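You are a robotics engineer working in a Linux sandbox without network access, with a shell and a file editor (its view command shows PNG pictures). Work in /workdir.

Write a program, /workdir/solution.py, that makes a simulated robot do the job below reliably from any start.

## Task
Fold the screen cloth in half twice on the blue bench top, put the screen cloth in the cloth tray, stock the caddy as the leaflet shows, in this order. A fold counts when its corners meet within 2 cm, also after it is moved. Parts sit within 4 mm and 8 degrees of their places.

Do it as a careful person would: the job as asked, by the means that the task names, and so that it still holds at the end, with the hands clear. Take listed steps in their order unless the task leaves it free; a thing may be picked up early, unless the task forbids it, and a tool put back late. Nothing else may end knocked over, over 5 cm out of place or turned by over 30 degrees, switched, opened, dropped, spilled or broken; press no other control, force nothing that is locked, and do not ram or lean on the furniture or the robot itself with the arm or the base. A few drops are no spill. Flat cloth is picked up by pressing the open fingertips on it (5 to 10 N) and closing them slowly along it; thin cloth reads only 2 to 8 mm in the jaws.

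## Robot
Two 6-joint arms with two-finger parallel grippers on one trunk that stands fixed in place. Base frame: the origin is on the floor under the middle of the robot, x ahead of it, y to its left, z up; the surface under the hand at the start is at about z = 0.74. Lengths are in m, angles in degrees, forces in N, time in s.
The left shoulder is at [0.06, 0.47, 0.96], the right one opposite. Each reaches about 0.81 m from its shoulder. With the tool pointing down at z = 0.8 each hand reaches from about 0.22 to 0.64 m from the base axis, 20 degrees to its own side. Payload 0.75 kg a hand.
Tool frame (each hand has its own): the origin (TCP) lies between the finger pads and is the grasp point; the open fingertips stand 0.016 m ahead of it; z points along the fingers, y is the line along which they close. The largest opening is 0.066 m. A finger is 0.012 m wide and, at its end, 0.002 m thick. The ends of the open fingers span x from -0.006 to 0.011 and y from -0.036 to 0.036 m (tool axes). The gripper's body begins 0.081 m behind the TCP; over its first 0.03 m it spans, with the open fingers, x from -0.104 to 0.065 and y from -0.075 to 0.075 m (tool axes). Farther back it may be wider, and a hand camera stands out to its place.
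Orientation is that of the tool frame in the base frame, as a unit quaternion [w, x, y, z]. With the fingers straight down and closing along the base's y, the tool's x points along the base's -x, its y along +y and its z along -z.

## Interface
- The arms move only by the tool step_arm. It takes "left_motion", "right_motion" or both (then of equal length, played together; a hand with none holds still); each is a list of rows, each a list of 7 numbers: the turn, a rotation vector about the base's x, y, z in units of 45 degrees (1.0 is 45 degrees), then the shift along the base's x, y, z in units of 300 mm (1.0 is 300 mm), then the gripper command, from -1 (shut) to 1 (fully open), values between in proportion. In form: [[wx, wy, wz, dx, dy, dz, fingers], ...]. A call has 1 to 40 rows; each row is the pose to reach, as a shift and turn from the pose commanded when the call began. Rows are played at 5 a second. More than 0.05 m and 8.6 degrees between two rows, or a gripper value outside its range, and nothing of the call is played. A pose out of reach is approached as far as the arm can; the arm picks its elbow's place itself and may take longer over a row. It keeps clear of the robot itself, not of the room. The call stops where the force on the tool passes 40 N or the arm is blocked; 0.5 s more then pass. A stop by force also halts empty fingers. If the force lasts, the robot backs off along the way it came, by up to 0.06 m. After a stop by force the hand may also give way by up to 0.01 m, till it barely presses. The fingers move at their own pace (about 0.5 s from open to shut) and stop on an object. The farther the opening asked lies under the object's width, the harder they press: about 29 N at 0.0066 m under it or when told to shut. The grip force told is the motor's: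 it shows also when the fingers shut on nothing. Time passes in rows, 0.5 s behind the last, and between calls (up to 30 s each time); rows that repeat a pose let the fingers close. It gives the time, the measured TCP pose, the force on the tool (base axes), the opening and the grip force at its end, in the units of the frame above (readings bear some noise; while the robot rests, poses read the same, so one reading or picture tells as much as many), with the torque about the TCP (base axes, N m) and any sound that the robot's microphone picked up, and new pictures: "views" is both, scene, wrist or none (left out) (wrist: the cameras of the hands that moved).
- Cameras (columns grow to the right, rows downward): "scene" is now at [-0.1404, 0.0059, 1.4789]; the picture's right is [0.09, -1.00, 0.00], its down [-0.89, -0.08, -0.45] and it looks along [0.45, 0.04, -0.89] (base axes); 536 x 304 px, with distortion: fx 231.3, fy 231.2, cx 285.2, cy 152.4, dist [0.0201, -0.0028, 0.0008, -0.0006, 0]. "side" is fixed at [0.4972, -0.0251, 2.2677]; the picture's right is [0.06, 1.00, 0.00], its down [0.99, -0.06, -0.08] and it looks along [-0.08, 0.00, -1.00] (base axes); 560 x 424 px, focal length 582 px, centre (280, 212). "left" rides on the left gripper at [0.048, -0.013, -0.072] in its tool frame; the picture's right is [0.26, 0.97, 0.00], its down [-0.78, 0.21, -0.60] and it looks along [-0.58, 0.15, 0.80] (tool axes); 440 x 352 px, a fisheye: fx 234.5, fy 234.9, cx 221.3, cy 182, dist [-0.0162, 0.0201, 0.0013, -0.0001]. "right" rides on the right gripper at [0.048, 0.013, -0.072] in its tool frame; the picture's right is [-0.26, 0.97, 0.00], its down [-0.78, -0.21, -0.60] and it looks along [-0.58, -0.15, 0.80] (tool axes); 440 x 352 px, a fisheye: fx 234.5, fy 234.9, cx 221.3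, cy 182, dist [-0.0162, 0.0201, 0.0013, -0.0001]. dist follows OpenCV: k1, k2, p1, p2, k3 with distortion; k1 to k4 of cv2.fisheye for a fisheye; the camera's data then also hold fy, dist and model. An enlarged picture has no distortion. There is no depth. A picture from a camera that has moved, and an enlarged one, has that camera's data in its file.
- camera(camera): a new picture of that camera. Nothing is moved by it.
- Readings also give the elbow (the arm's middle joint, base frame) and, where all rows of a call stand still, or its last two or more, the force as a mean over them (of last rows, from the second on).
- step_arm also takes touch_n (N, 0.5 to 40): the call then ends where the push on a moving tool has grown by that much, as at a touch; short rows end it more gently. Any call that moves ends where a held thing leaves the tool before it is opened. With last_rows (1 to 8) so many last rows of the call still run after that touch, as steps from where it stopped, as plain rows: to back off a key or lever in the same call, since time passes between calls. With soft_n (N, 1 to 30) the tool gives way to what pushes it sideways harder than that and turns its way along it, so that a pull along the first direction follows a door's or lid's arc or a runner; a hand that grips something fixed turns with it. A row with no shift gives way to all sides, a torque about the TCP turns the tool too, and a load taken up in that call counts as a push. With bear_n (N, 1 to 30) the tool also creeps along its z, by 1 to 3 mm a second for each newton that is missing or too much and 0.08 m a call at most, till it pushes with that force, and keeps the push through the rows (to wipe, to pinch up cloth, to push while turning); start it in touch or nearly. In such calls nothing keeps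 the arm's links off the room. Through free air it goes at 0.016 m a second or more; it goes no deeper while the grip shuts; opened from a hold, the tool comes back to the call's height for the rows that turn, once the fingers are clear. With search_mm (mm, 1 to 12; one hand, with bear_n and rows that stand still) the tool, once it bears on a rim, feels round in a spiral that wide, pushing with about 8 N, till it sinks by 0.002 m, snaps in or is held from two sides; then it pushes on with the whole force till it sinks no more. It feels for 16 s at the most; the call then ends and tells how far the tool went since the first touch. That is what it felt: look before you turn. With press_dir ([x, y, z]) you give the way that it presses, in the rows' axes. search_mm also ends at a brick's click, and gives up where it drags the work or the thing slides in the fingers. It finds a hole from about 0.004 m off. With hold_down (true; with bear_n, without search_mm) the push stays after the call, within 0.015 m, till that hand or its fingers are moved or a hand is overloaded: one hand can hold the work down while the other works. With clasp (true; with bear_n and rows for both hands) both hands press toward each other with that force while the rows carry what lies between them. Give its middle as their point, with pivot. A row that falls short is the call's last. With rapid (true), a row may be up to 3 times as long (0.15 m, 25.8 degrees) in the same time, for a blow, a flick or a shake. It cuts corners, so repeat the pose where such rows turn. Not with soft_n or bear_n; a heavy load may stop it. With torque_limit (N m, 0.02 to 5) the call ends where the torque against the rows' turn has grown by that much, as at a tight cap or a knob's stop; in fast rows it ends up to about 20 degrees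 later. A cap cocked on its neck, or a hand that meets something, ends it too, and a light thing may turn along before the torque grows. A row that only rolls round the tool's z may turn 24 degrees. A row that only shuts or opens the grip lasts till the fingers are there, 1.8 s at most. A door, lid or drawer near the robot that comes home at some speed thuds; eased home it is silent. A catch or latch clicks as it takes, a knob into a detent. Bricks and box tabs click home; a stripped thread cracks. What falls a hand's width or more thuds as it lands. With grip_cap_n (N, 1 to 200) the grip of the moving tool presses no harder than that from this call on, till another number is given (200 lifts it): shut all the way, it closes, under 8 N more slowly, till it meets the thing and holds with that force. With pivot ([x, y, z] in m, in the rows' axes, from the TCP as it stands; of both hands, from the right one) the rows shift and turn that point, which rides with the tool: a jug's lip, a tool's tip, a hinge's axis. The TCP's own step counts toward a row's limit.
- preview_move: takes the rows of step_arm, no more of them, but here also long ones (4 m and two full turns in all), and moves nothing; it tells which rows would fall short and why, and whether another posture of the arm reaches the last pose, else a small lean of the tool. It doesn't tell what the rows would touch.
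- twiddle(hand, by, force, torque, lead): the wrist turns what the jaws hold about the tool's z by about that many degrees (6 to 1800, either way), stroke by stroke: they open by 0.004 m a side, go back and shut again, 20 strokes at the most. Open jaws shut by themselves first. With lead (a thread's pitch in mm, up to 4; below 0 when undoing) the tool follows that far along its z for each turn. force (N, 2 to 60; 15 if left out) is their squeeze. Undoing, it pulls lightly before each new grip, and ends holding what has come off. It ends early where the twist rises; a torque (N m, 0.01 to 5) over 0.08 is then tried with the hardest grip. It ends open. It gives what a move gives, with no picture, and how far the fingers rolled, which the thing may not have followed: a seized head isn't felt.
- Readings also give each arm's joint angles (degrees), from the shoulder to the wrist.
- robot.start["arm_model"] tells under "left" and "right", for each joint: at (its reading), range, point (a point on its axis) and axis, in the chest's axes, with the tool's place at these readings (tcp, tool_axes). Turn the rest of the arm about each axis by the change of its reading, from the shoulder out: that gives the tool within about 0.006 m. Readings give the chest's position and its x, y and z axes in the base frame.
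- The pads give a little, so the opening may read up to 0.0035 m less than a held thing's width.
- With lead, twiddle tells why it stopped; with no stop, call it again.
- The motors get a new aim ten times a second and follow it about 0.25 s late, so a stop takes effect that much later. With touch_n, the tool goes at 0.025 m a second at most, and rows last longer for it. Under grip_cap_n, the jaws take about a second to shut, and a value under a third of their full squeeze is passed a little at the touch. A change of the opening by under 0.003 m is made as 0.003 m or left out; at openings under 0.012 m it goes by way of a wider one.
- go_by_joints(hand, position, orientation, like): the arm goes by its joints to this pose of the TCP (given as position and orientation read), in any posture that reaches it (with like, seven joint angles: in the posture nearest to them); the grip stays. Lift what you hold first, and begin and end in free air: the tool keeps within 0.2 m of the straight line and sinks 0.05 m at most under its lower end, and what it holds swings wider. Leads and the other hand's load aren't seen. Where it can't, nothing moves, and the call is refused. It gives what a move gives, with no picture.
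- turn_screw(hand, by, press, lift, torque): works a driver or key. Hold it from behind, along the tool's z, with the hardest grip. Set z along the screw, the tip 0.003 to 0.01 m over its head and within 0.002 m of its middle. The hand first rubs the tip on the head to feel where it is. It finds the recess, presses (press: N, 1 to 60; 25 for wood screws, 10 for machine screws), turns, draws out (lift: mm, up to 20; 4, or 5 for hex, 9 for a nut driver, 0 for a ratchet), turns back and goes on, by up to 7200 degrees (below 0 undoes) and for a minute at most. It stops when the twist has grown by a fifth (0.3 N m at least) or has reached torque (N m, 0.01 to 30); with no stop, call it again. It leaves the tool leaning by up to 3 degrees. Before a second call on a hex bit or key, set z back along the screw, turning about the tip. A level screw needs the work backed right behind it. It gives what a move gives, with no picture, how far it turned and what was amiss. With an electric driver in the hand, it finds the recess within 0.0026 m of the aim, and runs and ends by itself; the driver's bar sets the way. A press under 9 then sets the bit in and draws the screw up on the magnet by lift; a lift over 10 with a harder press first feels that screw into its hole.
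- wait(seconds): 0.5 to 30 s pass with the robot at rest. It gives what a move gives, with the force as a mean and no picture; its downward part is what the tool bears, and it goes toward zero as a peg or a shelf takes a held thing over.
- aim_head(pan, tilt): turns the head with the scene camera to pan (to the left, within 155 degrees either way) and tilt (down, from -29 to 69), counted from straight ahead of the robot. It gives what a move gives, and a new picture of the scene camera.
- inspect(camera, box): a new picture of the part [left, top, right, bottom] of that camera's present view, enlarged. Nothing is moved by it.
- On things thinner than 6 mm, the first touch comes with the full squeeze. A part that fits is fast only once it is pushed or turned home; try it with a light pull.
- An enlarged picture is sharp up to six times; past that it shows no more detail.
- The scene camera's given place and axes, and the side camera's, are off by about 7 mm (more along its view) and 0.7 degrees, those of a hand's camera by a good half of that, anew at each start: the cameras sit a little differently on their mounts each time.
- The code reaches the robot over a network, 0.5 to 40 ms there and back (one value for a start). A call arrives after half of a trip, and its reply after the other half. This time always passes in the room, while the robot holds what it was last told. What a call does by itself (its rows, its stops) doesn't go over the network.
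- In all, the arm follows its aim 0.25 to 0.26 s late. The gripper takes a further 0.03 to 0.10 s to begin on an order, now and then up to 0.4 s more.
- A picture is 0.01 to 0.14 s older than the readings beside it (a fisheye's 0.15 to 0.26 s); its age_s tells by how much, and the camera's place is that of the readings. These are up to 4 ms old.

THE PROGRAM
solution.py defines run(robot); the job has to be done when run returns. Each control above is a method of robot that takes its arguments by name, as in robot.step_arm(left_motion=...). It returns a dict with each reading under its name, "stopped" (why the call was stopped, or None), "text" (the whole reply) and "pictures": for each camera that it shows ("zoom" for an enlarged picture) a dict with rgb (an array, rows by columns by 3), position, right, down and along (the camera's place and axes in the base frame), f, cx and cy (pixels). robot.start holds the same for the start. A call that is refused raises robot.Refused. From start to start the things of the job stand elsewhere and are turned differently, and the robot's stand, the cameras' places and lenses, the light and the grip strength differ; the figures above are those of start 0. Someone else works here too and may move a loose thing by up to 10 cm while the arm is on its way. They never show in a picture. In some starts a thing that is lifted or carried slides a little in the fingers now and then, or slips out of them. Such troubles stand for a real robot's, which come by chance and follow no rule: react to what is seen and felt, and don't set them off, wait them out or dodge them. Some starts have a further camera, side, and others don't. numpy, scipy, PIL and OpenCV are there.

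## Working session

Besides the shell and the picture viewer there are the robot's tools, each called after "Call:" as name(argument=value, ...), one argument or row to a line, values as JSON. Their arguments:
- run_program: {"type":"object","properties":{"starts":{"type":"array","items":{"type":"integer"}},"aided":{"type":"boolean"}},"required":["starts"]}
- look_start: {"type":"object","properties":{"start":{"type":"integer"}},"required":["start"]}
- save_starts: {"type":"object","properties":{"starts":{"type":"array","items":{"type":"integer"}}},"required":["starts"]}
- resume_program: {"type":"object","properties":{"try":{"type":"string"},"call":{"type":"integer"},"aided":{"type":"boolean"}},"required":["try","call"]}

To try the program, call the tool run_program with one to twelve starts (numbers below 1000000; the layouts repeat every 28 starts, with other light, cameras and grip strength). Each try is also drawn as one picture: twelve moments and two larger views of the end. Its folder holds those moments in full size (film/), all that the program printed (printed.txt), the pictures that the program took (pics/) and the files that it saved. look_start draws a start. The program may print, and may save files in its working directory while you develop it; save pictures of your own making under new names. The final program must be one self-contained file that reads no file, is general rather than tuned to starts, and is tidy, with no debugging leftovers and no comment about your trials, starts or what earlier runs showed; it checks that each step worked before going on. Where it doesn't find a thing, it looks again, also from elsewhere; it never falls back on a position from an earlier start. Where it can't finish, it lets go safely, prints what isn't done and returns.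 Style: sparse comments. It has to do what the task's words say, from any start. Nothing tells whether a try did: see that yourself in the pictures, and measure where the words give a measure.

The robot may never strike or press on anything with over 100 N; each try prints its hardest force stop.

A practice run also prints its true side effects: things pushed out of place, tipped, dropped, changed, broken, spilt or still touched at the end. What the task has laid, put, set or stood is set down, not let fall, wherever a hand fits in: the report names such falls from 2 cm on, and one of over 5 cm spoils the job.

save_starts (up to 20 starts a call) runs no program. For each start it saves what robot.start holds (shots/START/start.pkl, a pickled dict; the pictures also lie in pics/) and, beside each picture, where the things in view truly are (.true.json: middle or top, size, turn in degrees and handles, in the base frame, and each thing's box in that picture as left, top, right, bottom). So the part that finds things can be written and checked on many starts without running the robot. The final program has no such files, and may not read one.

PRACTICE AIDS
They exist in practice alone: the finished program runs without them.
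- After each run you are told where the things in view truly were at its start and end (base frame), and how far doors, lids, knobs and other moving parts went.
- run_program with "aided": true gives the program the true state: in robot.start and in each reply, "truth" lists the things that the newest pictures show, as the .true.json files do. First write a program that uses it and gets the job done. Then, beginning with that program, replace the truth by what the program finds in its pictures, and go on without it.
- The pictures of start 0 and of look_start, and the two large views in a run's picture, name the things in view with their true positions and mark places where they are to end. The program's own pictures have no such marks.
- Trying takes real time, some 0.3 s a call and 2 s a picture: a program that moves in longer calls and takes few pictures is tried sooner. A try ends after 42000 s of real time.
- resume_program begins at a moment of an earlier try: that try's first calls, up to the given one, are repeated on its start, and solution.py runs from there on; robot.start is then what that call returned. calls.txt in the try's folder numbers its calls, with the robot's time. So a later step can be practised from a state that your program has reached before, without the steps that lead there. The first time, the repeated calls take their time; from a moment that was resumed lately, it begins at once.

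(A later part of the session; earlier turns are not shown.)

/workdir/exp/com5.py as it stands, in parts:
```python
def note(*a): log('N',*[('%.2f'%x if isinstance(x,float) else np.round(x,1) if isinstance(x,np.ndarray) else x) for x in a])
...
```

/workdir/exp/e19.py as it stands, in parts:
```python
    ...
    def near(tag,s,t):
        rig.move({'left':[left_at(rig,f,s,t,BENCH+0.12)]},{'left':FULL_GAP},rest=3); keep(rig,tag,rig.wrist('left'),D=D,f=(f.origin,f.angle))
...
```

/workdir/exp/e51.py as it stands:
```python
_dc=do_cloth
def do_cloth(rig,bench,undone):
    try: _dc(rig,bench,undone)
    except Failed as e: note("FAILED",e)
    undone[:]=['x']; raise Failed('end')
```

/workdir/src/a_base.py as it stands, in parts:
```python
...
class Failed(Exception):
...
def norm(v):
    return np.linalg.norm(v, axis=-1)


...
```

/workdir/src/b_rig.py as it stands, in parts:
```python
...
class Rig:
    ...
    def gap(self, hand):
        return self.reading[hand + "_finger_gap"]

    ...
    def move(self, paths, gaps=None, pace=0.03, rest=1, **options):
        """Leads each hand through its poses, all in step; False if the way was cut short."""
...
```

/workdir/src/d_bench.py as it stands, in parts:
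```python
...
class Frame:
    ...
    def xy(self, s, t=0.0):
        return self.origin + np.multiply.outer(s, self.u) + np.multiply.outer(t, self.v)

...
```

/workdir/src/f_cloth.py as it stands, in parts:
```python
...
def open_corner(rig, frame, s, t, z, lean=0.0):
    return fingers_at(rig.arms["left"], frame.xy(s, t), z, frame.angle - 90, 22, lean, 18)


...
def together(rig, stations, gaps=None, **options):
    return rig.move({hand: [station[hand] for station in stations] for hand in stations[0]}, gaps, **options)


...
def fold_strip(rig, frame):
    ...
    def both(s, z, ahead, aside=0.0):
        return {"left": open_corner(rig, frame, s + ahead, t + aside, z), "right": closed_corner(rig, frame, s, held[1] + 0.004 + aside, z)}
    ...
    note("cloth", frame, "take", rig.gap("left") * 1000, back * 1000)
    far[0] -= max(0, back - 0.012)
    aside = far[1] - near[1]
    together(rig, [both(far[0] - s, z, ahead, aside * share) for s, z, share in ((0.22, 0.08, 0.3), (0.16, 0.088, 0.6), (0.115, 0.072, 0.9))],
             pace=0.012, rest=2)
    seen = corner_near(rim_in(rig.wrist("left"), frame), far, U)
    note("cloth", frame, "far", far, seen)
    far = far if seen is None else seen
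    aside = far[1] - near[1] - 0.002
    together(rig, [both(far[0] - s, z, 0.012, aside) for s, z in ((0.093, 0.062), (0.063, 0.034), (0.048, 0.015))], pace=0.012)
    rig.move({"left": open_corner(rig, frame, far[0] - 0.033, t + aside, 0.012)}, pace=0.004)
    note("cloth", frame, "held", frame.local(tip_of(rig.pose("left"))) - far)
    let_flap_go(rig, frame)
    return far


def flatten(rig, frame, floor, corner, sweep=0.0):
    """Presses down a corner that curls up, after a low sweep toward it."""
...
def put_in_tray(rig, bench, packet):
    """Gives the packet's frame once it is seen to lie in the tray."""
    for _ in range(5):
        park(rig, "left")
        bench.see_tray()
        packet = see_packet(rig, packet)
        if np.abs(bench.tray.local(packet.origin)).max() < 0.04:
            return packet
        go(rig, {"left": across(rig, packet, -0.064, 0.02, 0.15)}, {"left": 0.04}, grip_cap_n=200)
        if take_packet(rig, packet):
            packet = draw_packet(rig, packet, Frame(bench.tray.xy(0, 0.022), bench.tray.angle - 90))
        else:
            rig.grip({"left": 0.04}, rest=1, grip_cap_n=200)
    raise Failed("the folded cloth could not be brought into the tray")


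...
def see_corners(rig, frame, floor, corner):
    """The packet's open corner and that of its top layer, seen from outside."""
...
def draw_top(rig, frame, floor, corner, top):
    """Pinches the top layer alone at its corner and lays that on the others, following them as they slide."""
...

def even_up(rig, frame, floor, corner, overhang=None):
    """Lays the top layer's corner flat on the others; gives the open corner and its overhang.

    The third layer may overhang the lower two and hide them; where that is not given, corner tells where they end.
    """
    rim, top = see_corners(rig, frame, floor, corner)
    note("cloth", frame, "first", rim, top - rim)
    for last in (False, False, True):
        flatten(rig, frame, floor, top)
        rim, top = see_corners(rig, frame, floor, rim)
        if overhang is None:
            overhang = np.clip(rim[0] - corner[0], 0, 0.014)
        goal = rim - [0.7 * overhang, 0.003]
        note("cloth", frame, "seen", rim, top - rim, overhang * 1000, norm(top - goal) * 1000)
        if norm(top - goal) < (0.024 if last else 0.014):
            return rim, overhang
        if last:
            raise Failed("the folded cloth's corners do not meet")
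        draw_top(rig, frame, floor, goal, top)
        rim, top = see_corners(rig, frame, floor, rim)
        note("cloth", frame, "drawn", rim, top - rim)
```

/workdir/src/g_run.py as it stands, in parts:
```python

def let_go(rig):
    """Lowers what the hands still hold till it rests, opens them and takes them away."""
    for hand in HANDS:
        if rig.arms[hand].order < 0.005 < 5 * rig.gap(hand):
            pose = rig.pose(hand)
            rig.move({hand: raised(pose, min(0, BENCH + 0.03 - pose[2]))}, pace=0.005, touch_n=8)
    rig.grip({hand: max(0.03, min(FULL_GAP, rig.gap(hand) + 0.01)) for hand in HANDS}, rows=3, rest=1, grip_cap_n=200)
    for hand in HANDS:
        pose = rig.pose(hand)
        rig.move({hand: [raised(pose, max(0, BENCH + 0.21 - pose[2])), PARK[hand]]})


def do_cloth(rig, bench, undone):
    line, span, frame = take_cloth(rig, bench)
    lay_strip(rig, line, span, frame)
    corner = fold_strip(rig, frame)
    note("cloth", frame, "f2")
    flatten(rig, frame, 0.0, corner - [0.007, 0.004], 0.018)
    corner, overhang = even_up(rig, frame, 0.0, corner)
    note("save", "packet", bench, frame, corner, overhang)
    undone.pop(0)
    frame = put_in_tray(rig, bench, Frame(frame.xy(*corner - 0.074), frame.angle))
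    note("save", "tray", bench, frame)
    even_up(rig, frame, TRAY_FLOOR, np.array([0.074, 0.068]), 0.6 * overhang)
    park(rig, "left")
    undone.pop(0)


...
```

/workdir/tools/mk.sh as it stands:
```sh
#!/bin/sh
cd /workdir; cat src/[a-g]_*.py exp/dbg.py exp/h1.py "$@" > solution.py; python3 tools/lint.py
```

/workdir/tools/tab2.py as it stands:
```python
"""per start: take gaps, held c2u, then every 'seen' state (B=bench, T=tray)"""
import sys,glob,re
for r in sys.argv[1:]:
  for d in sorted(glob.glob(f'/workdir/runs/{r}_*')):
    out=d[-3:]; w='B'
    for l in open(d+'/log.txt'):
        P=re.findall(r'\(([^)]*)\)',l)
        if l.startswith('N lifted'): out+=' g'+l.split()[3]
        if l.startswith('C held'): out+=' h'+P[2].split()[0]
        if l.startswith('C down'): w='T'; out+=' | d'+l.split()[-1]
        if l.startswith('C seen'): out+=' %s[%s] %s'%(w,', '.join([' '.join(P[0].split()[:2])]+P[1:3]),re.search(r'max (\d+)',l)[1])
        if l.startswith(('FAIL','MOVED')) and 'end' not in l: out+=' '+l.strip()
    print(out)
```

View /workdir/v/a.png

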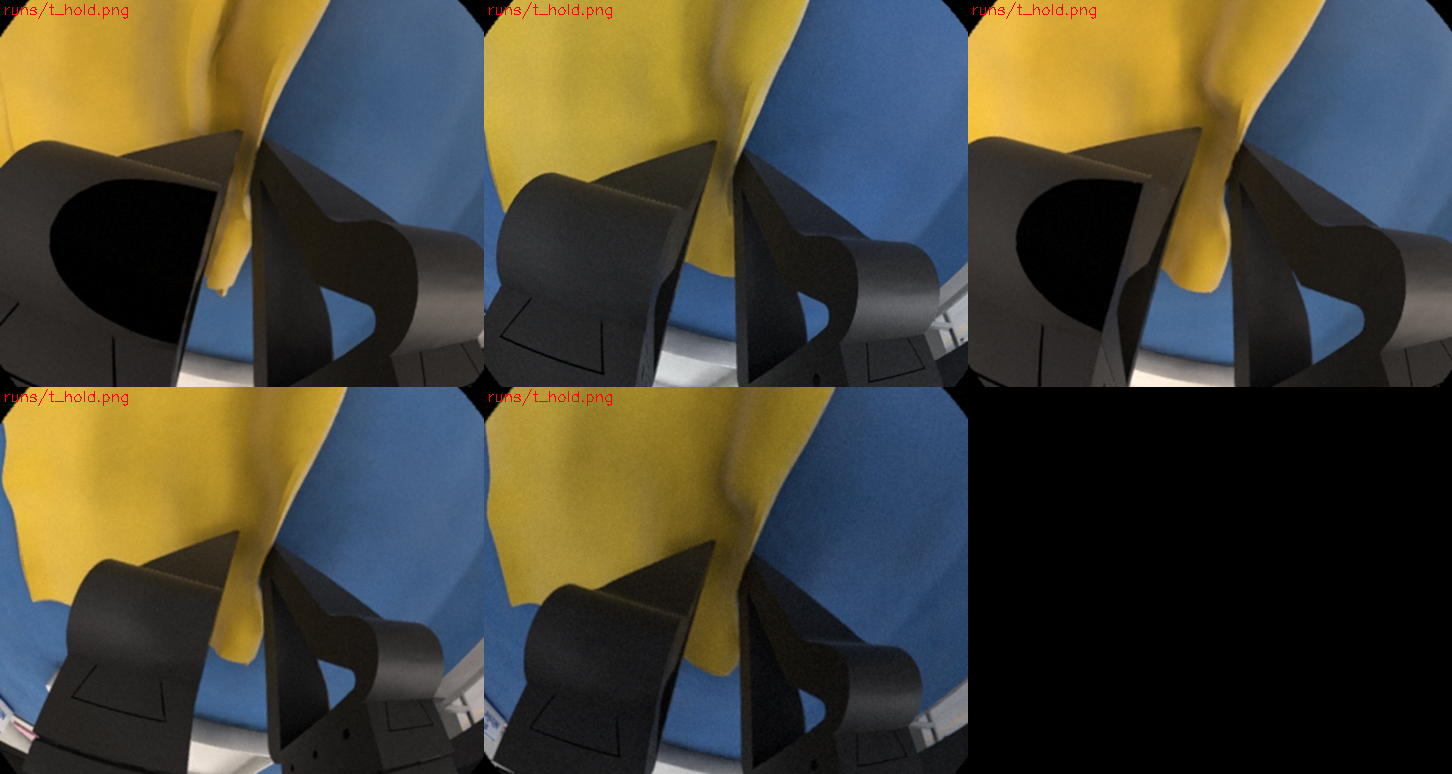

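```bash
cd /workdir && python3 - <<'E'
p='src/f_cloth.py'; s=open(p).read()
def rep(a,b):
    global s
    assert s.count(a)==1,a
    s=s.replace(a,b)
rep('''    together(rig, [both(far[0] - s, z, 0.012, aside) for s, z in ((0.093, 0.062), (0.063, 0.034), (0.048, 0.015))], pace=0.012)
    rig.move({"left": open_corner(rig, frame, far[0] - 0.033, t + aside, 0.012)}, pace=0.004)
''','''    hem = 0.03 if rig.gap("left") > 0.0035 else 0.034
    together(rig, [both(far[0] - hem - s, z, 0.012, aside) for s, z in ((0.06, 0.062), (0.03, 0.034), (0.015, 0.015))], pace=0.012)
    rig.move({"left": open_corner(rig, frame, far[0] - hem, t + aside, 0.012)}, pace=0.004)
''')
rep('(0.024 if last else 0.014)','(0.024 if last else 0.012)')
rep('bench.tray.xy(0, 0.022)','bench.tray.xy(0, 0.014)')
open(p,'w').write(s)
E
tools/mk.sh exp/e51.py
```

```text
(no output)
```

Call:
run_program(
  starts=[455,456,452,423,337,358],
  aided=true,
)

```text
start 455: the program ran to its end; ended at 235 s after 163 calls; force stops 0; side effects: none; picture: runs/219_start455/film.png
truly, at the start (base frame, m): screen cloth middle [0.418, 0.014, 0.741], its own corners [[0.25, 0.142, 0.741], [0.289, -0.153, 0.741], [0.584, -0.109, 0.742], [0.545, 0.177, 0.741]], 100% lying open; blue bench top top [0.535, -0.025, 0.74], turned -90.0 degrees; cloth tray inside top [0.385, 0.31, 0.744], turned -90.0 degrees; cleaning caddy middle [0.491, -0.402, 0.754], turned -100.0 degrees; solvent bottle middle [0.251, -0.336, 0.793], turned -157.0 degrees; screen spray middle [0.341, -0.402, 0.794], turned 72.0 degrees; finger cot tube middle [0.331, -0.223, 0.775], turned -139.0 degrees; air blower middle [0.351, -0.326, 0.794], turned -103.0 degrees; swab tube middle [0.206, -0.4, 0.783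], turned 161.0 degrees; lens brush middle [0.498, -0.223, 0.78], turned -71.0 degrees; inspection torch middle [0.243, -0.488, 0.782], turned -122.0 degrees; sticker tub middle [0.27, -0.187, 0.769], turned 3.0 degrees; cloth tray middle [0.385, 0.31, 0.752], turned -90.0 degrees
truly, at the end (base frame, m): screen cloth middle [0.385, 0.324, 0.748], its own corners [[0.451, 0.25, 0.747], [0.451, 0.252, 0.757], [0.451, 0.258, 0.759], [0.449, 0.254, 0.745]], 26% lying open; blue bench top top [0.535, -0.025, 0.74], turned -90.0 degrees; cloth tray inside top [0.385, 0.31, 0.744], turned -90.0 degrees; cleaning caddy middle [0.491, -0.402, 0.754], turned -100.0 degrees; solvent bottle middle [0.251, -0.336, 0.793], turned -157.0 degrees; screen spray middle [0.341, -0.402, 0.794], turned 72.0 degrees; finger cot tube middle [0.331, -0.223, 0.775], turned -139.0 degrees; air blower middle [0.351, -0.326, 0.794], turned -103.0 degrees; swab tube middle [0.206, -0.4, 0.783], turned 161.0 degrees; lens brush middle [0.498, -0.223, 0.78], turned -71.0 degrees; inspection torch middle [0.243, -0.488, 0.782], turned -122.0 degrees; sticker tub middle [0.27, -0.187, 0.769], turned 3.0 degrees; cloth tray middle [0.385, 0.31, 0.752], turned -90.0 degrees
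Stopped: end. Not done: x.

start 456: the program ran to its end; ended at 261 s after 171 calls; force stops 0; side effects: none; picture: runs/219_start456/film.png
truly, at the start (base frame, m): screen cloth middle [0.482, 0.098, 0.741], its own corners [[0.336, 0.251, 0.741], [0.329, -0.047, 0.741], [0.627, -0.049, 0.742], [0.632, 0.239, 0.741]], 99% lying open; blue bench top top [0.585, 0.075, 0.74], turned -90.0 degrees; cloth tray inside top [0.435, 0.41, 0.744], turned -90.0 degrees; cleaning caddy middle [0.576, -0.251, 0.754], turned -91.0 degrees; solvent bottle middle [0.423, -0.086, 0.793], turned 175.0 degrees; screen spray middle [0.421, -0.44, 0.794], turned -120.0 degrees; finger cot tube middle [0.366, -0.113, 0.775], turned -19.0 degrees; air blower middle [0.34, -0.398, 0.794], turned -88.0 degrees; swab tube middle [0.439, -0.245, 0.783], turned -105.0 degrees; lens brush middle [0.369, -0.183, 0.78], turned 39.0 degrees; inspection torch middle [0.273, -0.37, 0.782], turned 85.0 degrees; sticker tub middle [0.299, -0.183, 0.769], turned -180.0 degrees; cloth tray middle [0.435, 0.41, 0.752], turned -90.0 degrees; leaflet middle [0.784, -0.128, 0.873], turned -96.0 degrees
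truly, at the end (base frame, m): screen cloth middle [0.431, 0.43, 0.748], its own corners [[0.503, 0.361, 0.747], [0.501, 0.359, 0.754], [0.501, 0.365, 0.76], [0.5, 0.364, 0.745]], 25% lying open; blue bench top top [0.585, 0.075, 0.74], turned -90.0 degrees; cloth tray inside top [0.435, 0.41, 0.744], turned -90.0 degrees; cleaning caddy middle [0.576, -0.251, 0.754], turned -91.0 degrees; solvent bottle middle [0.343, -0.263, 0.793], turned 164.0 degrees; screen spray middle [0.421, -0.44, 0.794], turned -120.0 degrees; finger cot tube middle [0.366, -0.113, 0.775], turned -19.0 degrees; air blower middle [0.34, -0.398, 0.794], turned -88.0 degrees; swab tube middle [0.439, -0.245, 0.783], turned -105.0 degrees; lens brush middle [0.369, -0.183, 0.78], turned 39.0 degrees; inspection torch middle [0.273, -0.37, 0.782], turned 85.0 degrees; sticker tub middle [0.299, -0.183, 0.769], turned -180.0 degrees; cloth tray middle [0.435, 0.41, 0.752], turned -90.0 degrees; red lead middle [0.392, -0.865, 0.742]; red power plug middle [0.54, -0.83, 0.745], turned -90.0 degrees
Stopped: end. Not done: x.

start 452: the program ran to its end; ended at 303 s after 208 calls; force stops 0; side effects: none; picture: runs/219_start452/film.png
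truly, at the start (base frame, m): screen cloth middle [0.408, 0.162, 0.741], its own corners [[0.249, 0.301, 0.741], [0.268, 0.004, 0.741], [0.566, 0.028, 0.742], [0.545, 0.316, 0.741]], 100% lying open; blue bench top top [0.535, 0.125, 0.74], turned -90.0 degrees; cloth tray inside top [0.385, 0.46, 0.744], turned -90.0 degrees; cleaning caddy middle [0.465, -0.237, 0.754], turned -92.0 degrees; solvent bottle middle [0.212, -0.112, 0.793], turned -21.0 degrees; screen spray middle [0.48, -0.032, 0.794], turned -90.0 degrees; finger cot tube middle [0.293, -0.414, 0.775], turned 147.0 degrees; air blower middle [0.338, -0.203, 0.794], turned -84.0 degrees; swab tube middle [0.289, -0.329, 0.783], turned 60.0 degrees; lens brush middle [0.314, -0.14, 0.78], turned -93.0 degrees; inspection torch middle [0.256, -0.038, 0.782], turned 156.0 degrees; sticker tub middle [0.225, -0.371, 0.769], turned -43.0 degrees; leaflet middle [0.702, -0.089, 0.873], turned -78.0 degrees
truly, at the end (base frame, m): screen cloth middle [0.381, 0.468, 0.748], its own corners [[0.463, 0.414, 0.746], [0.465, 0.411, 0.752], [0.467, 0.419, 0.753], [0.455, 0.416, 0.745]], 27% lying open; blue bench top top [0.535, 0.125, 0.74], turned -90.0 degrees; cloth tray inside top [0.385, 0.46, 0.744], turned -90.0 degrees; cleaning caddy middle [0.465, -0.237, 0.754], turned -92.0 degrees; solvent bottle middle [0.212, -0.112, 0.793], turned -21.0 degrees; screen spray middle [0.555, -0.43, 0.794], turned -131.0 degrees; finger cot tube middle [0.293, -0.414, 0.775], turned 147.0 degrees; air blower middle [0.338, -0.203, 0.794], turned -84.0 degrees; swab tube middle [0.289, -0.329, 0.783], turned 60.0 degrees; lens brush middle [0.314, -0.14, 0.78], turned -93.0 degrees; inspection torch middle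 [0.256, -0.038, 0.782], turned 156.0 degrees; sticker tub middle [0.225, -0.371, 0.769], turned -43.0 degrees; cloth tray middle [0.385, 0.46, 0.752], turned -90.0 degrees; red lead middle [0.342, -0.815, 0.742]; red power plug middle [0.49, -0.78, 0.745], turned -90.0 degrees; red usb plug middle [0.488, -0.85, 0.744], turned -90.0 degrees
Stopped: end. Not done: x.

start 423: the program ran to its end; ended at 230 s after 161 calls; force stops 0; side effects: none; picture: runs/219_start423/film.png
truly, at the start (base frame, m): screen cloth middle [0.457, 0.018, 0.741], its own corners [[0.303, 0.163, 0.741], [0.311, -0.135, 0.741], [0.61, -0.122, 0.742], [0.6, 0.167, 0.741]], 100% lying open; blue bench top top [0.585, -0.025, 0.74], turned -90.0 degrees; cloth tray inside top [0.435, 0.31, 0.744], turned -90.0 degrees; cleaning caddy middle [0.546, -0.325, 0.754], turned -91.0 degrees; solvent bottle middle [0.39, -0.497, 0.793], turned -140.0 degrees; screen spray middle [0.364, -0.224, 0.794], turned -172.0 degrees; finger cot tube middle [0.261, -0.328, 0.775], turned -76.0 degrees; air blower middle [0.297, -0.207, 0.794], turned 120.0 degrees; swab tube middle [0.429, -0.283, 0.783], turned -7.0 degrees; lens brush middle [0.446, -0.42, 0.78], turned -14.0 degrees; inspection torch middle [0.323, -0.293, 0.782], turned -31.0 degrees; sticker tub middle [0.348, -0.408, 0.769], turned 25.0 degrees; cloth tray middle [0.435, 0.31, 0.752], turned -90.0 degrees
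truly, at the end (base frame, m): screen cloth middle [0.431, 0.325, 0.748], its own corners [[0.506, 0.261, 0.747], [0.505, 0.258, 0.756], [0.504, 0.263, 0.76], [0.5, 0.262, 0.745]], 26% lying open; blue bench top top [0.585, -0.025, 0.74], turned -90.0 degrees; cloth tray inside top [0.435, 0.31, 0.744], turned -90.0 degrees; cleaning caddy middle [0.546, -0.325, 0.754], turned -91.0 degrees; solvent bottle middle [0.39, -0.497, 0.793], turned -140.0 degrees; screen spray middle [0.364, -0.224, 0.794], turned -172.0 degrees; finger cot tube middle [0.261, -0.328, 0.775], turned -76.0 degrees; air blower middle [0.297, -0.207, 0.794], turned 120.0 degrees; swab tube middle [0.429, -0.283, 0.783], turned -7.0 degrees; lens brush middle [0.446, -0.42, 0.78], turned -14.0 degrees; inspection torch middle [0.323, -0.293, 0.782], turned -31.0 degrees; sticker tub middle [0.348, -0.408, 0.769], turned 25.0 degrees; cloth tray middle [0.435, 0.31, 0.752], turned -90.0 degrees
Stopped: end. Not done: x.

start 337: the program ran to its end; ended at 235 s after 160 calls; force stops 0; side effects: none; picture: runs/219_start337/film.png
truly, at the start (base frame, m): screen cloth middle [0.454, 0.068, 0.741], its own corners [[0.282, 0.191, 0.741], [0.33, -0.103, 0.741], [0.624, -0.05, 0.742], [0.576, 0.234, 0.741]], 100% lying open; blue bench top top [0.585, 0.025, 0.74], turned -90.0 degrees; cloth tray inside top [0.435, 0.36, 0.744], turned -90.0 degrees; cleaning caddy middle [0.59, -0.249, 0.754], turned -90.0 degrees; solvent bottle middle [0.393, -0.485, 0.793], turned -72.0 degrees; screen spray middle [0.276, -0.143, 0.794], turned -8.0 degrees; finger cot tube middle [0.443, -0.18, 0.775], turned 6.0 degrees; air blower middle [0.414, -0.249, 0.794], turned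 -133.0 degrees; swab tube middle [0.472, -0.348, 0.783], turned 159.0 degrees; lens brush middle [0.32, -0.318, 0.78], turned 58.0 degrees; inspection torch middle [0.305, -0.407, 0.782], turned 4.0 degrees; sticker tub middle [0.323, -0.252, 0.769], turned -159.0 degrees; cloth tray middle [0.435, 0.36, 0.752], turned -90.0 degrees
truly, at the end (base frame, m): screen cloth middle [0.435, 0.368, 0.748], its own corners [[0.512, 0.305, 0.746], [0.513, 0.298, 0.757], [0.514, 0.316, 0.755], [0.501, 0.304, 0.745]], 27% lying open; blue bench top top [0.585, 0.025, 0.74], turned -90.0 degrees; cloth tray inside top [0.435, 0.36, 0.744], turned -90.0 degrees; cleaning caddy middle [0.59, -0.249, 0.754], turned -90.0 degrees; solvent bottle middle [0.393, -0.485, 0.793], turned -72.0 degrees; screen spray middle [0.276, -0.143, 0.794], turned -8.0 degrees; finger cot tube middle [0.443, -0.18, 0.775], turned 6.0 degrees; air blower middle [0.414, -0.249, 0.794], turned -133.0 degrees; swab tube middle [0.472, -0.348, 0.783], turned 159.0 degrees; lens brush middle [0.32, -0.318, 0.78], turned 58.0 degrees; inspection torch middle [0.305, -0.407, 0.782], turned 4.0 degrees; sticker tub middle [0.323, -0.252, 0.769], turned -159.0 degrees; cloth tray middle [0.435, 0.36, 0.752], turned -90.0 degrees; red lead middle [0.392, -0.915, 0.742]
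Stopped: end. Not done: x.

start 358: the program ran to its end; ended at 265 s after 174 calls; force stops 0; side effects: none; picture: runs/219_start358/film.png
truly, at the start (base frame, m): screen cloth middle [0.412, 0.011, 0.741], its own corners [[0.261, 0.159, 0.741], [0.263, -0.139, 0.741], [0.562, -0.132, 0.742], [0.558, 0.157, 0.741]], 99% lying open; blue bench top top [0.585, -0.025, 0.74], turned -90.0 degrees; cloth tray inside top [0.435, 0.31, 0.744], turned -90.0 degrees; cleaning caddy middle [0.577, -0.285, 0.754], turned -97.0 degrees; solvent bottle middle [0.511, -0.472, 0.793], turned 170.0 degrees; screen spray middle [0.366, -0.189, 0.794], turned -3.0 degrees; finger cot tube middle [0.316, -0.332, 0.775], turned 171.0 degrees; air blower middle [0.382, -0.336, 0.794], turned 148.0 degrees; swab tube middle [0.463, -0.348, 0.783], turned 85.0 degrees; lens brush middle [0.313, -0.475, 0.78], turned 7.0 degrees; inspection torch middle [0.297, -0.263, 0.782], turned -175.0 degrees; sticker tub middle [0.367, -0.267, 0.769], turned 161.0 degrees; cloth tray middle [0.435, 0.31, 0.752], turned -90.0 degrees
truly, at the end (base frame, m): screen cloth middle [0.431, 0.311, 0.748], its own corners [[0.506, 0.247, 0.745], [0.507, 0.244, 0.757], [0.509, 0.259, 0.758], [0.495, 0.247, 0.745]], 27% lying open; blue bench top top [0.585, -0.025, 0.74], turned -90.0 degrees; cloth tray inside top [0.435, 0.31, 0.744], turned -90.0 degrees; cleaning caddy middle [0.577, -0.285, 0.754], turned -97.0 degrees; solvent bottle middle [0.511, -0.472, 0.793], turned 170.0 degrees; screen spray middle [0.422, -0.424, 0.794], turned -38.0 degrees; finger cot tube middle [0.316, -0.332, 0.775], turned 171.0 degrees; air blower middle [0.382, -0.336,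 0.794], turned 148.0 degrees; swab tube middle [0.463, -0.348, 0.783], turned 85.0 degrees; lens brush middle [0.313, -0.475, 0.78], turned 7.0 degrees; inspection torch middle [0.297, -0.263, 0.782], turned -175.0 degrees; sticker tub middle [0.367, -0.267, 0.769], turned 161.0 degrees; cloth tray middle [0.435, 0.31, 0.752], turned -90.0 degrees
Stopped: end. Not done: x.
```

```bash
cd /workdir && python3 tools/tab2.py 219 | cut -c1-200; grep "N cling\|SAVE strip\|FAILED" runs/219_*/log.txt
```

```text
337 g4.4 h-30 B[-1 13, 12 13 11, 0 12 12] 21 | d10.3 T[-1 11, 6 12 12, -12 13 10] 20
358 g4.6 h-32 B[-2 14, 5 13 12, 0 9 13] 19 | d10.3 T[-0 11, 3 12 12, -12 14 13] 23
423 g4.9 h-27 B[2 8, 11 7 12, 5 3 16] 17 | d3.6 T[1 6, 4 5 11, -1 4 15] 16
452 g4.8 h-28 B[-1 12, 9 12 13, 0 9 16] 20 | d11.2 T[3 8, 6 9 11, -10 10 15] 21 T[2 8, 5 10 7, -3 12 8] 15
455 g4.3 h-27 B[3 4, 9 3 17, -3 3 21] 21 | d4.3 T[4 2, 2 2 12, -4 2 14] 15
456 g7.3 h-27 B[1 6, 8 1 9, 1 1 15] 15 | d4.0 T[3 3, 5 1 9, -1 1 15] 15
runs/219_start337/log.txt:SAVE strip 60
runs/219_start337/log.txt:N cling #84 0.0 0.0
runs/219_start337/log.txt:FAILED #156 end
runs/219_start358/log.txt:SAVE strip 74
runs/219_start358/log.txt:N cling #99 0.0 0.0
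runs/219_start358/log.txt:FAILED #170 end
runs/219_start423/log.txt:SAVE strip 63
runs/219_start423/log.txt:N cling #89 0.0 0.0
runs/219_start423/log.txt:FAILED #157 end
runs/219_start452/log.txt:SAVE strip 78
runs/219_start452/log.txt:N cling #104 0.0 0.0
runs/219_start452/log.txt:FAILED #204 end
runs/219_start455/log.txt:SAVE strip 60
runs/219_start455/log.txt:N cling #84 0.0 0.0
runs/219_start455/log.txt:FAILED #159 end
runs/219_start456/log.txt:SAVE strip 78
runs/219_start456/log.txt:N cling #103 0.0 0.0
runs/219_start456/log.txt:FAILED #167 end
```

```bash
cd /workdir && for s in 337 358 452 455; do echo == $s; grep -h "N down\|N pinch\|N hang\|N plan\|^C " runs/219_start$s/log.txt | grep -v "C tap\|C land\|C hold\|C first" | cut -c1-150; done
```

```text
== 337
N plan #34 [407.  102.5] -3.2 17.4 []
N down #44 [1.5 0.6] [0. 1.]
N pinch #47 [0.0024, 0.0024] [ 1.  -0.3] [ 1.  -0.1] 3.0 2.4
N hang #50 (145 -8 45) (149 -6 44) (-149 14 41) (-147 8 33)
C f1 #56 (2 9 0) (1 2 2) c3,c2 (147 61) (-151 69) [-150.1   72.1] [150.2  71. ] [ nan -0.7]
C f1 #66 (-1 11 -1) (-3 1 10) c3,c2 (147 61) (-122 67) 11.4
C take #73 (-4 14 -1) (-1 2 7) c3,c2 (121 79) (-128 67) 4.4 26.9
C far #76 (-5 14 -1) (-0 1 7) c3,c2 (121 79) (19 68) [135.3  71. ] [121.3  91.6]
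C held #79 (-1 12 -1) (-31 7 20) (-30 5 13) max 38 top 34 c3 (122 78 1) [-28.9 -18.5]
C f2 #88 (-1 13 1) (7 11 16) (0 11 16) max 21 top 21 c3 (122 78 0) 
C seen #112 (-1 13 0) (12 13 11) (0 12 12) max 21 top 21 c3 (122 78 0) [134.6  92.6] [-12.5  -1.5] 13.3 3.6
C down #132 (-0 11 1) (6 12 12) (-12 12 12) max 21 top 38 c3 (69 66 4) 10.3
C seen #154 (-1 11 1) (6 12 12) (-12 13 10) max 20 top 24 c3 (70 66 4) [76.5 79.5] [-16.3   0. ] 8.0 11.1
== 358
N plan #34 [407.   63.8] -3.2 16.6 ['screen spray']
N plan #49 [407.   63.8] -3.2 16.6 []
N down #59 [0.1 0.7] [-0.5 -1.3]
N pinch #61 [0.0027, 0.0027] [-1.   1.1] [ 1.  -1.1] -0.0 1.2
N hang #64 (139 -10 41) (144 -5 40) (-153 14 46) (-153 1 38)
C f1 #70 (6 7 1) (4 8 1) c3,c2 (148 55) (-149 64) [-147.6   71.5] [155.   63.9] [nan 6.5]
C f1 #81 (3 9 0) (-4 6 9) c3,c2 (146 57) (-122 61) 13.3
C take #88 (-2 14 0) (-0 4 5) c3,c2 (125 68) (-130 64) 4.2 26.9
C far #91 (-3 14 0) (-0 3 5) c3,c2 (125 68) (21 58) [140.1  63.9] [124.9  80.8]
C held #94 (-3 14 7) (-32 5 16) (-32 2 11) max 36 top 30 c3 (125 68 0) [-30.7 -18.8]
C f2 #103 (-2 14 1) (-2 11 18) (-6 8 18) max 21 top 25 c3 (125 68 0) 
C seen #127 (-2 14 1) (5 13 12) (0 9 13) max 19 top 21 c3 (125 68 0) [130.7  83.1] [-5.8 -6.5] 5.8 3.9
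C down #146 (-1 11 0) (2 12 13) (-14 13 15) max 24 top 39 c3 (77 62 4) 10.3
C seen #168 (-0 11 0) (3 12 12) (-12 14 13) max 23 top 25 c3 (76 61 4) [80.3 75.3] [-14.   -0.3] 3.5 11.9
== 452
N plan #34 [422.  112.4] 7.6 5.2 ['screen spray']
N plan #49 [422.  112.4] 7.6 5.2 []
N down #61 [0.5 1.5] [1.9 1.1]
N pinch #65 [0.0024, 0.0024] [-0.3  0.5] [ 2.7 -0.5] 18.0 4.8
N hang #68 (140 -13 41) (144 -9 40) (-150 27 51) (-150 10 43)
C f1 #74 (3 11 -1) (3 5 2) c3,c2 (150 55) (-148 65) [-148.3   71. ] [154.7  67.6] [nan 4.1]
C f1 #86 (2 11 -1) (-3 5 3) c3,c2 (147 59) (-123 63) 12.9
C take #93 (0 12 -1) (-1 4 4) c3,c2 (101 79) (-154 65) 5.1 54.1
C far #96 (-1 12 -1) (0 4 3) c3,c2 (101 79) (-5 64) [112.6  67.6] [104.7  90.3]
C held #99 (-1 12 -1) (-28 9 12) (-28 5 8) max 32 top 26 c3 (101 79 1) [-30.2 -16.6]
C f2 #108 (-1 12 0) (3 12 18) (-2 6 20) max 22 top 21 c3 (101 79 0) 
C seen #128 (-1 12 0) (9 12 13) (0 9 16) max 20 top 21 c3 (101 79 0) [109.   92.1] [-9. -4.] 4.3 6.1
C down #147 (2 8 1) (4 8 12) (-12 9 16) max 22 top 36 c3 (76 66 4) 11.2
C seen #168 (3 8 1) (6 9 11) (-10 10 15) max 21 top 25 c3 (72 66 4) [78.8 76.3] [-15.  -2.] 2.6 13.3
C pinched #176 (2 8 1) (5 9 10) (-18 2 30) max 36 top 41 c3 (55 72 4) 2.4
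C slid #178 (2 8 1) (5 9 10) (-18 2 30) max 36 top 41 c3 (55 72 4) [ 5.5 -6.8]
C slid #181 (2 8 1) (5 9 10) (-23 1 27) max 37 top 38 c3 (55 72 4) [ 5.5 -6.6]
C slid #184 (2 8 1) (5 9 10) (-23 1 26) max 36 top 36 c3 (55 72 4) [ 5.5 -6.6]
C drawn #191 (2 8 1) (5 10 9) (-4 10 14) max 18 top 26 c3 (55 72 4) [63.8 81.5] [-11.   -2.5]
C seen #202 (2 8 1) (5 10 7) (-3 12 8) max 15 top 26 c3 (56 71 4) [64.8 83. ] [-8.5 -1. ] 2.6 7.0
== 455
N plan #34 [407.   57.5] -3.2 16.7 []
N down #44 [ 1.1 -0.9] [-1.1 -1.2]
N pinch #47 [0.0026, 0.0026] [ 0.6 -0.3] [-1.3 -2.7] -0.0 1.5
N hang #50 (143 -7 43) (147 -6 43) (-151 10 53) (-151 -3 46)
C f1 #56 (5 3 2) (3 3 1) c3,c2 (153 51) (-144 65) [-144.2   67.7] [158.3  56.9] [nan 16.]
C f1 #66 (4 4 1) (-3 2 11) c3,c2 (153 51) (-116 64) 13.8
C take #73 (2 5 1) (-0 3 6) c3,c2 (134 58) (-124 63) 4.3 26.9
C far #76 (3 4 1) (-0 3 5) c3,c2 (133 59) (34 54) [143.4  56.9] [136.   63.7]
C held #79 (3 4 1) (-27 -1 17) (-27 -3 12) max 34 top 31 c3 (133 59 0) [-29.  -18.1]
C f2 #88 (3 4 1) (-2 4 18) (-20 5 14) max 26 top 40 c3 (133 59 0) 
C seen #116 (3 4 2) (9 3 17) (-3 3 21) max 21 top 22 c3 (133 59 0) [142.   65.5] [-13.7  -2.3] 6.0 9.6
C down #135 (3 2 2) (-3 -0 17) (-7 2 19) max 20 top 41 c3 (70 66 4) 4.3
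C seen #157 (4 2 2) (2 2 12) (-4 2 14) max 15 top 25 c3 (69 64 4) [75.  70.3] [-9. -3.] 3.6 6.5
```

```bash
cd /workdir && python3 - <<'E'
p='src/f_cloth.py'; s=open(p).read()
def rep(a,b):
    global s
    assert s.count(a)==1,a
    s=s.replace(a,b)
rep('hem = 0.03 if rig.gap("left") > 0.0035 else 0.034','hem = 0.033 if rig.gap("left") > 0.0035 else 0.036')
rep('aside = far[1] - near[1] - 0.002','aside = far[1] - near[1] - 0.004')
old=s[s.index('def even_up'):s.index('def let_go')]
rep(old,'''def even_up(rig, frame, floor, corner, limits, overhang=None):
    """Lays the top layer's corner anew till its misfit is under that round's limit; gives the open corner and its overhang.

    The third layer may overhang the lower two and hide them; where that is not given, corner tells where they end.
    """
    rim = corner
    for limit in limits:
        rim, top = see_corners(rig, frame, floor, rim)
        note("cloth", frame, "first", rim, top - rim)
        flatten(rig, frame, floor, top)
        rim, top = see_corners(rig, frame, floor, rim)
        if overhang is None:
            overhang = np.clip(rim[0] - corner[0], 0, 0.014)
        goal = rim - [0.7 * overhang, 0.006]
        note("cloth", frame, "seen", rim, top - rim, overhang * 1000, norm(top - goal) * 1000)
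        if norm(top - goal) < limit:
            return rim, overhang
        if limit < limits[-1]:
            draw_top(rig, frame, floor, goal, top)
    raise Failed("the folded cloth's corners do not meet")


''')
rep('even_up(rig, frame, 0.0, corner)','even_up(rig, frame, 0.0, corner, (0.0, 0.012, 0.024))')
rep('np.array([0.074, 0.068]), 0.6 * overhang','np.array([0.074, 0.068]), (0.012, 0.013, 0.024), 0.6 * overhang')
open(p,'w').write(s)
E
tools/mk.sh exp/e51.py
```

```text
Traceback (most recent call last):
  File "<stdin>", line 8, in <module>
ValueError: substring not found
```

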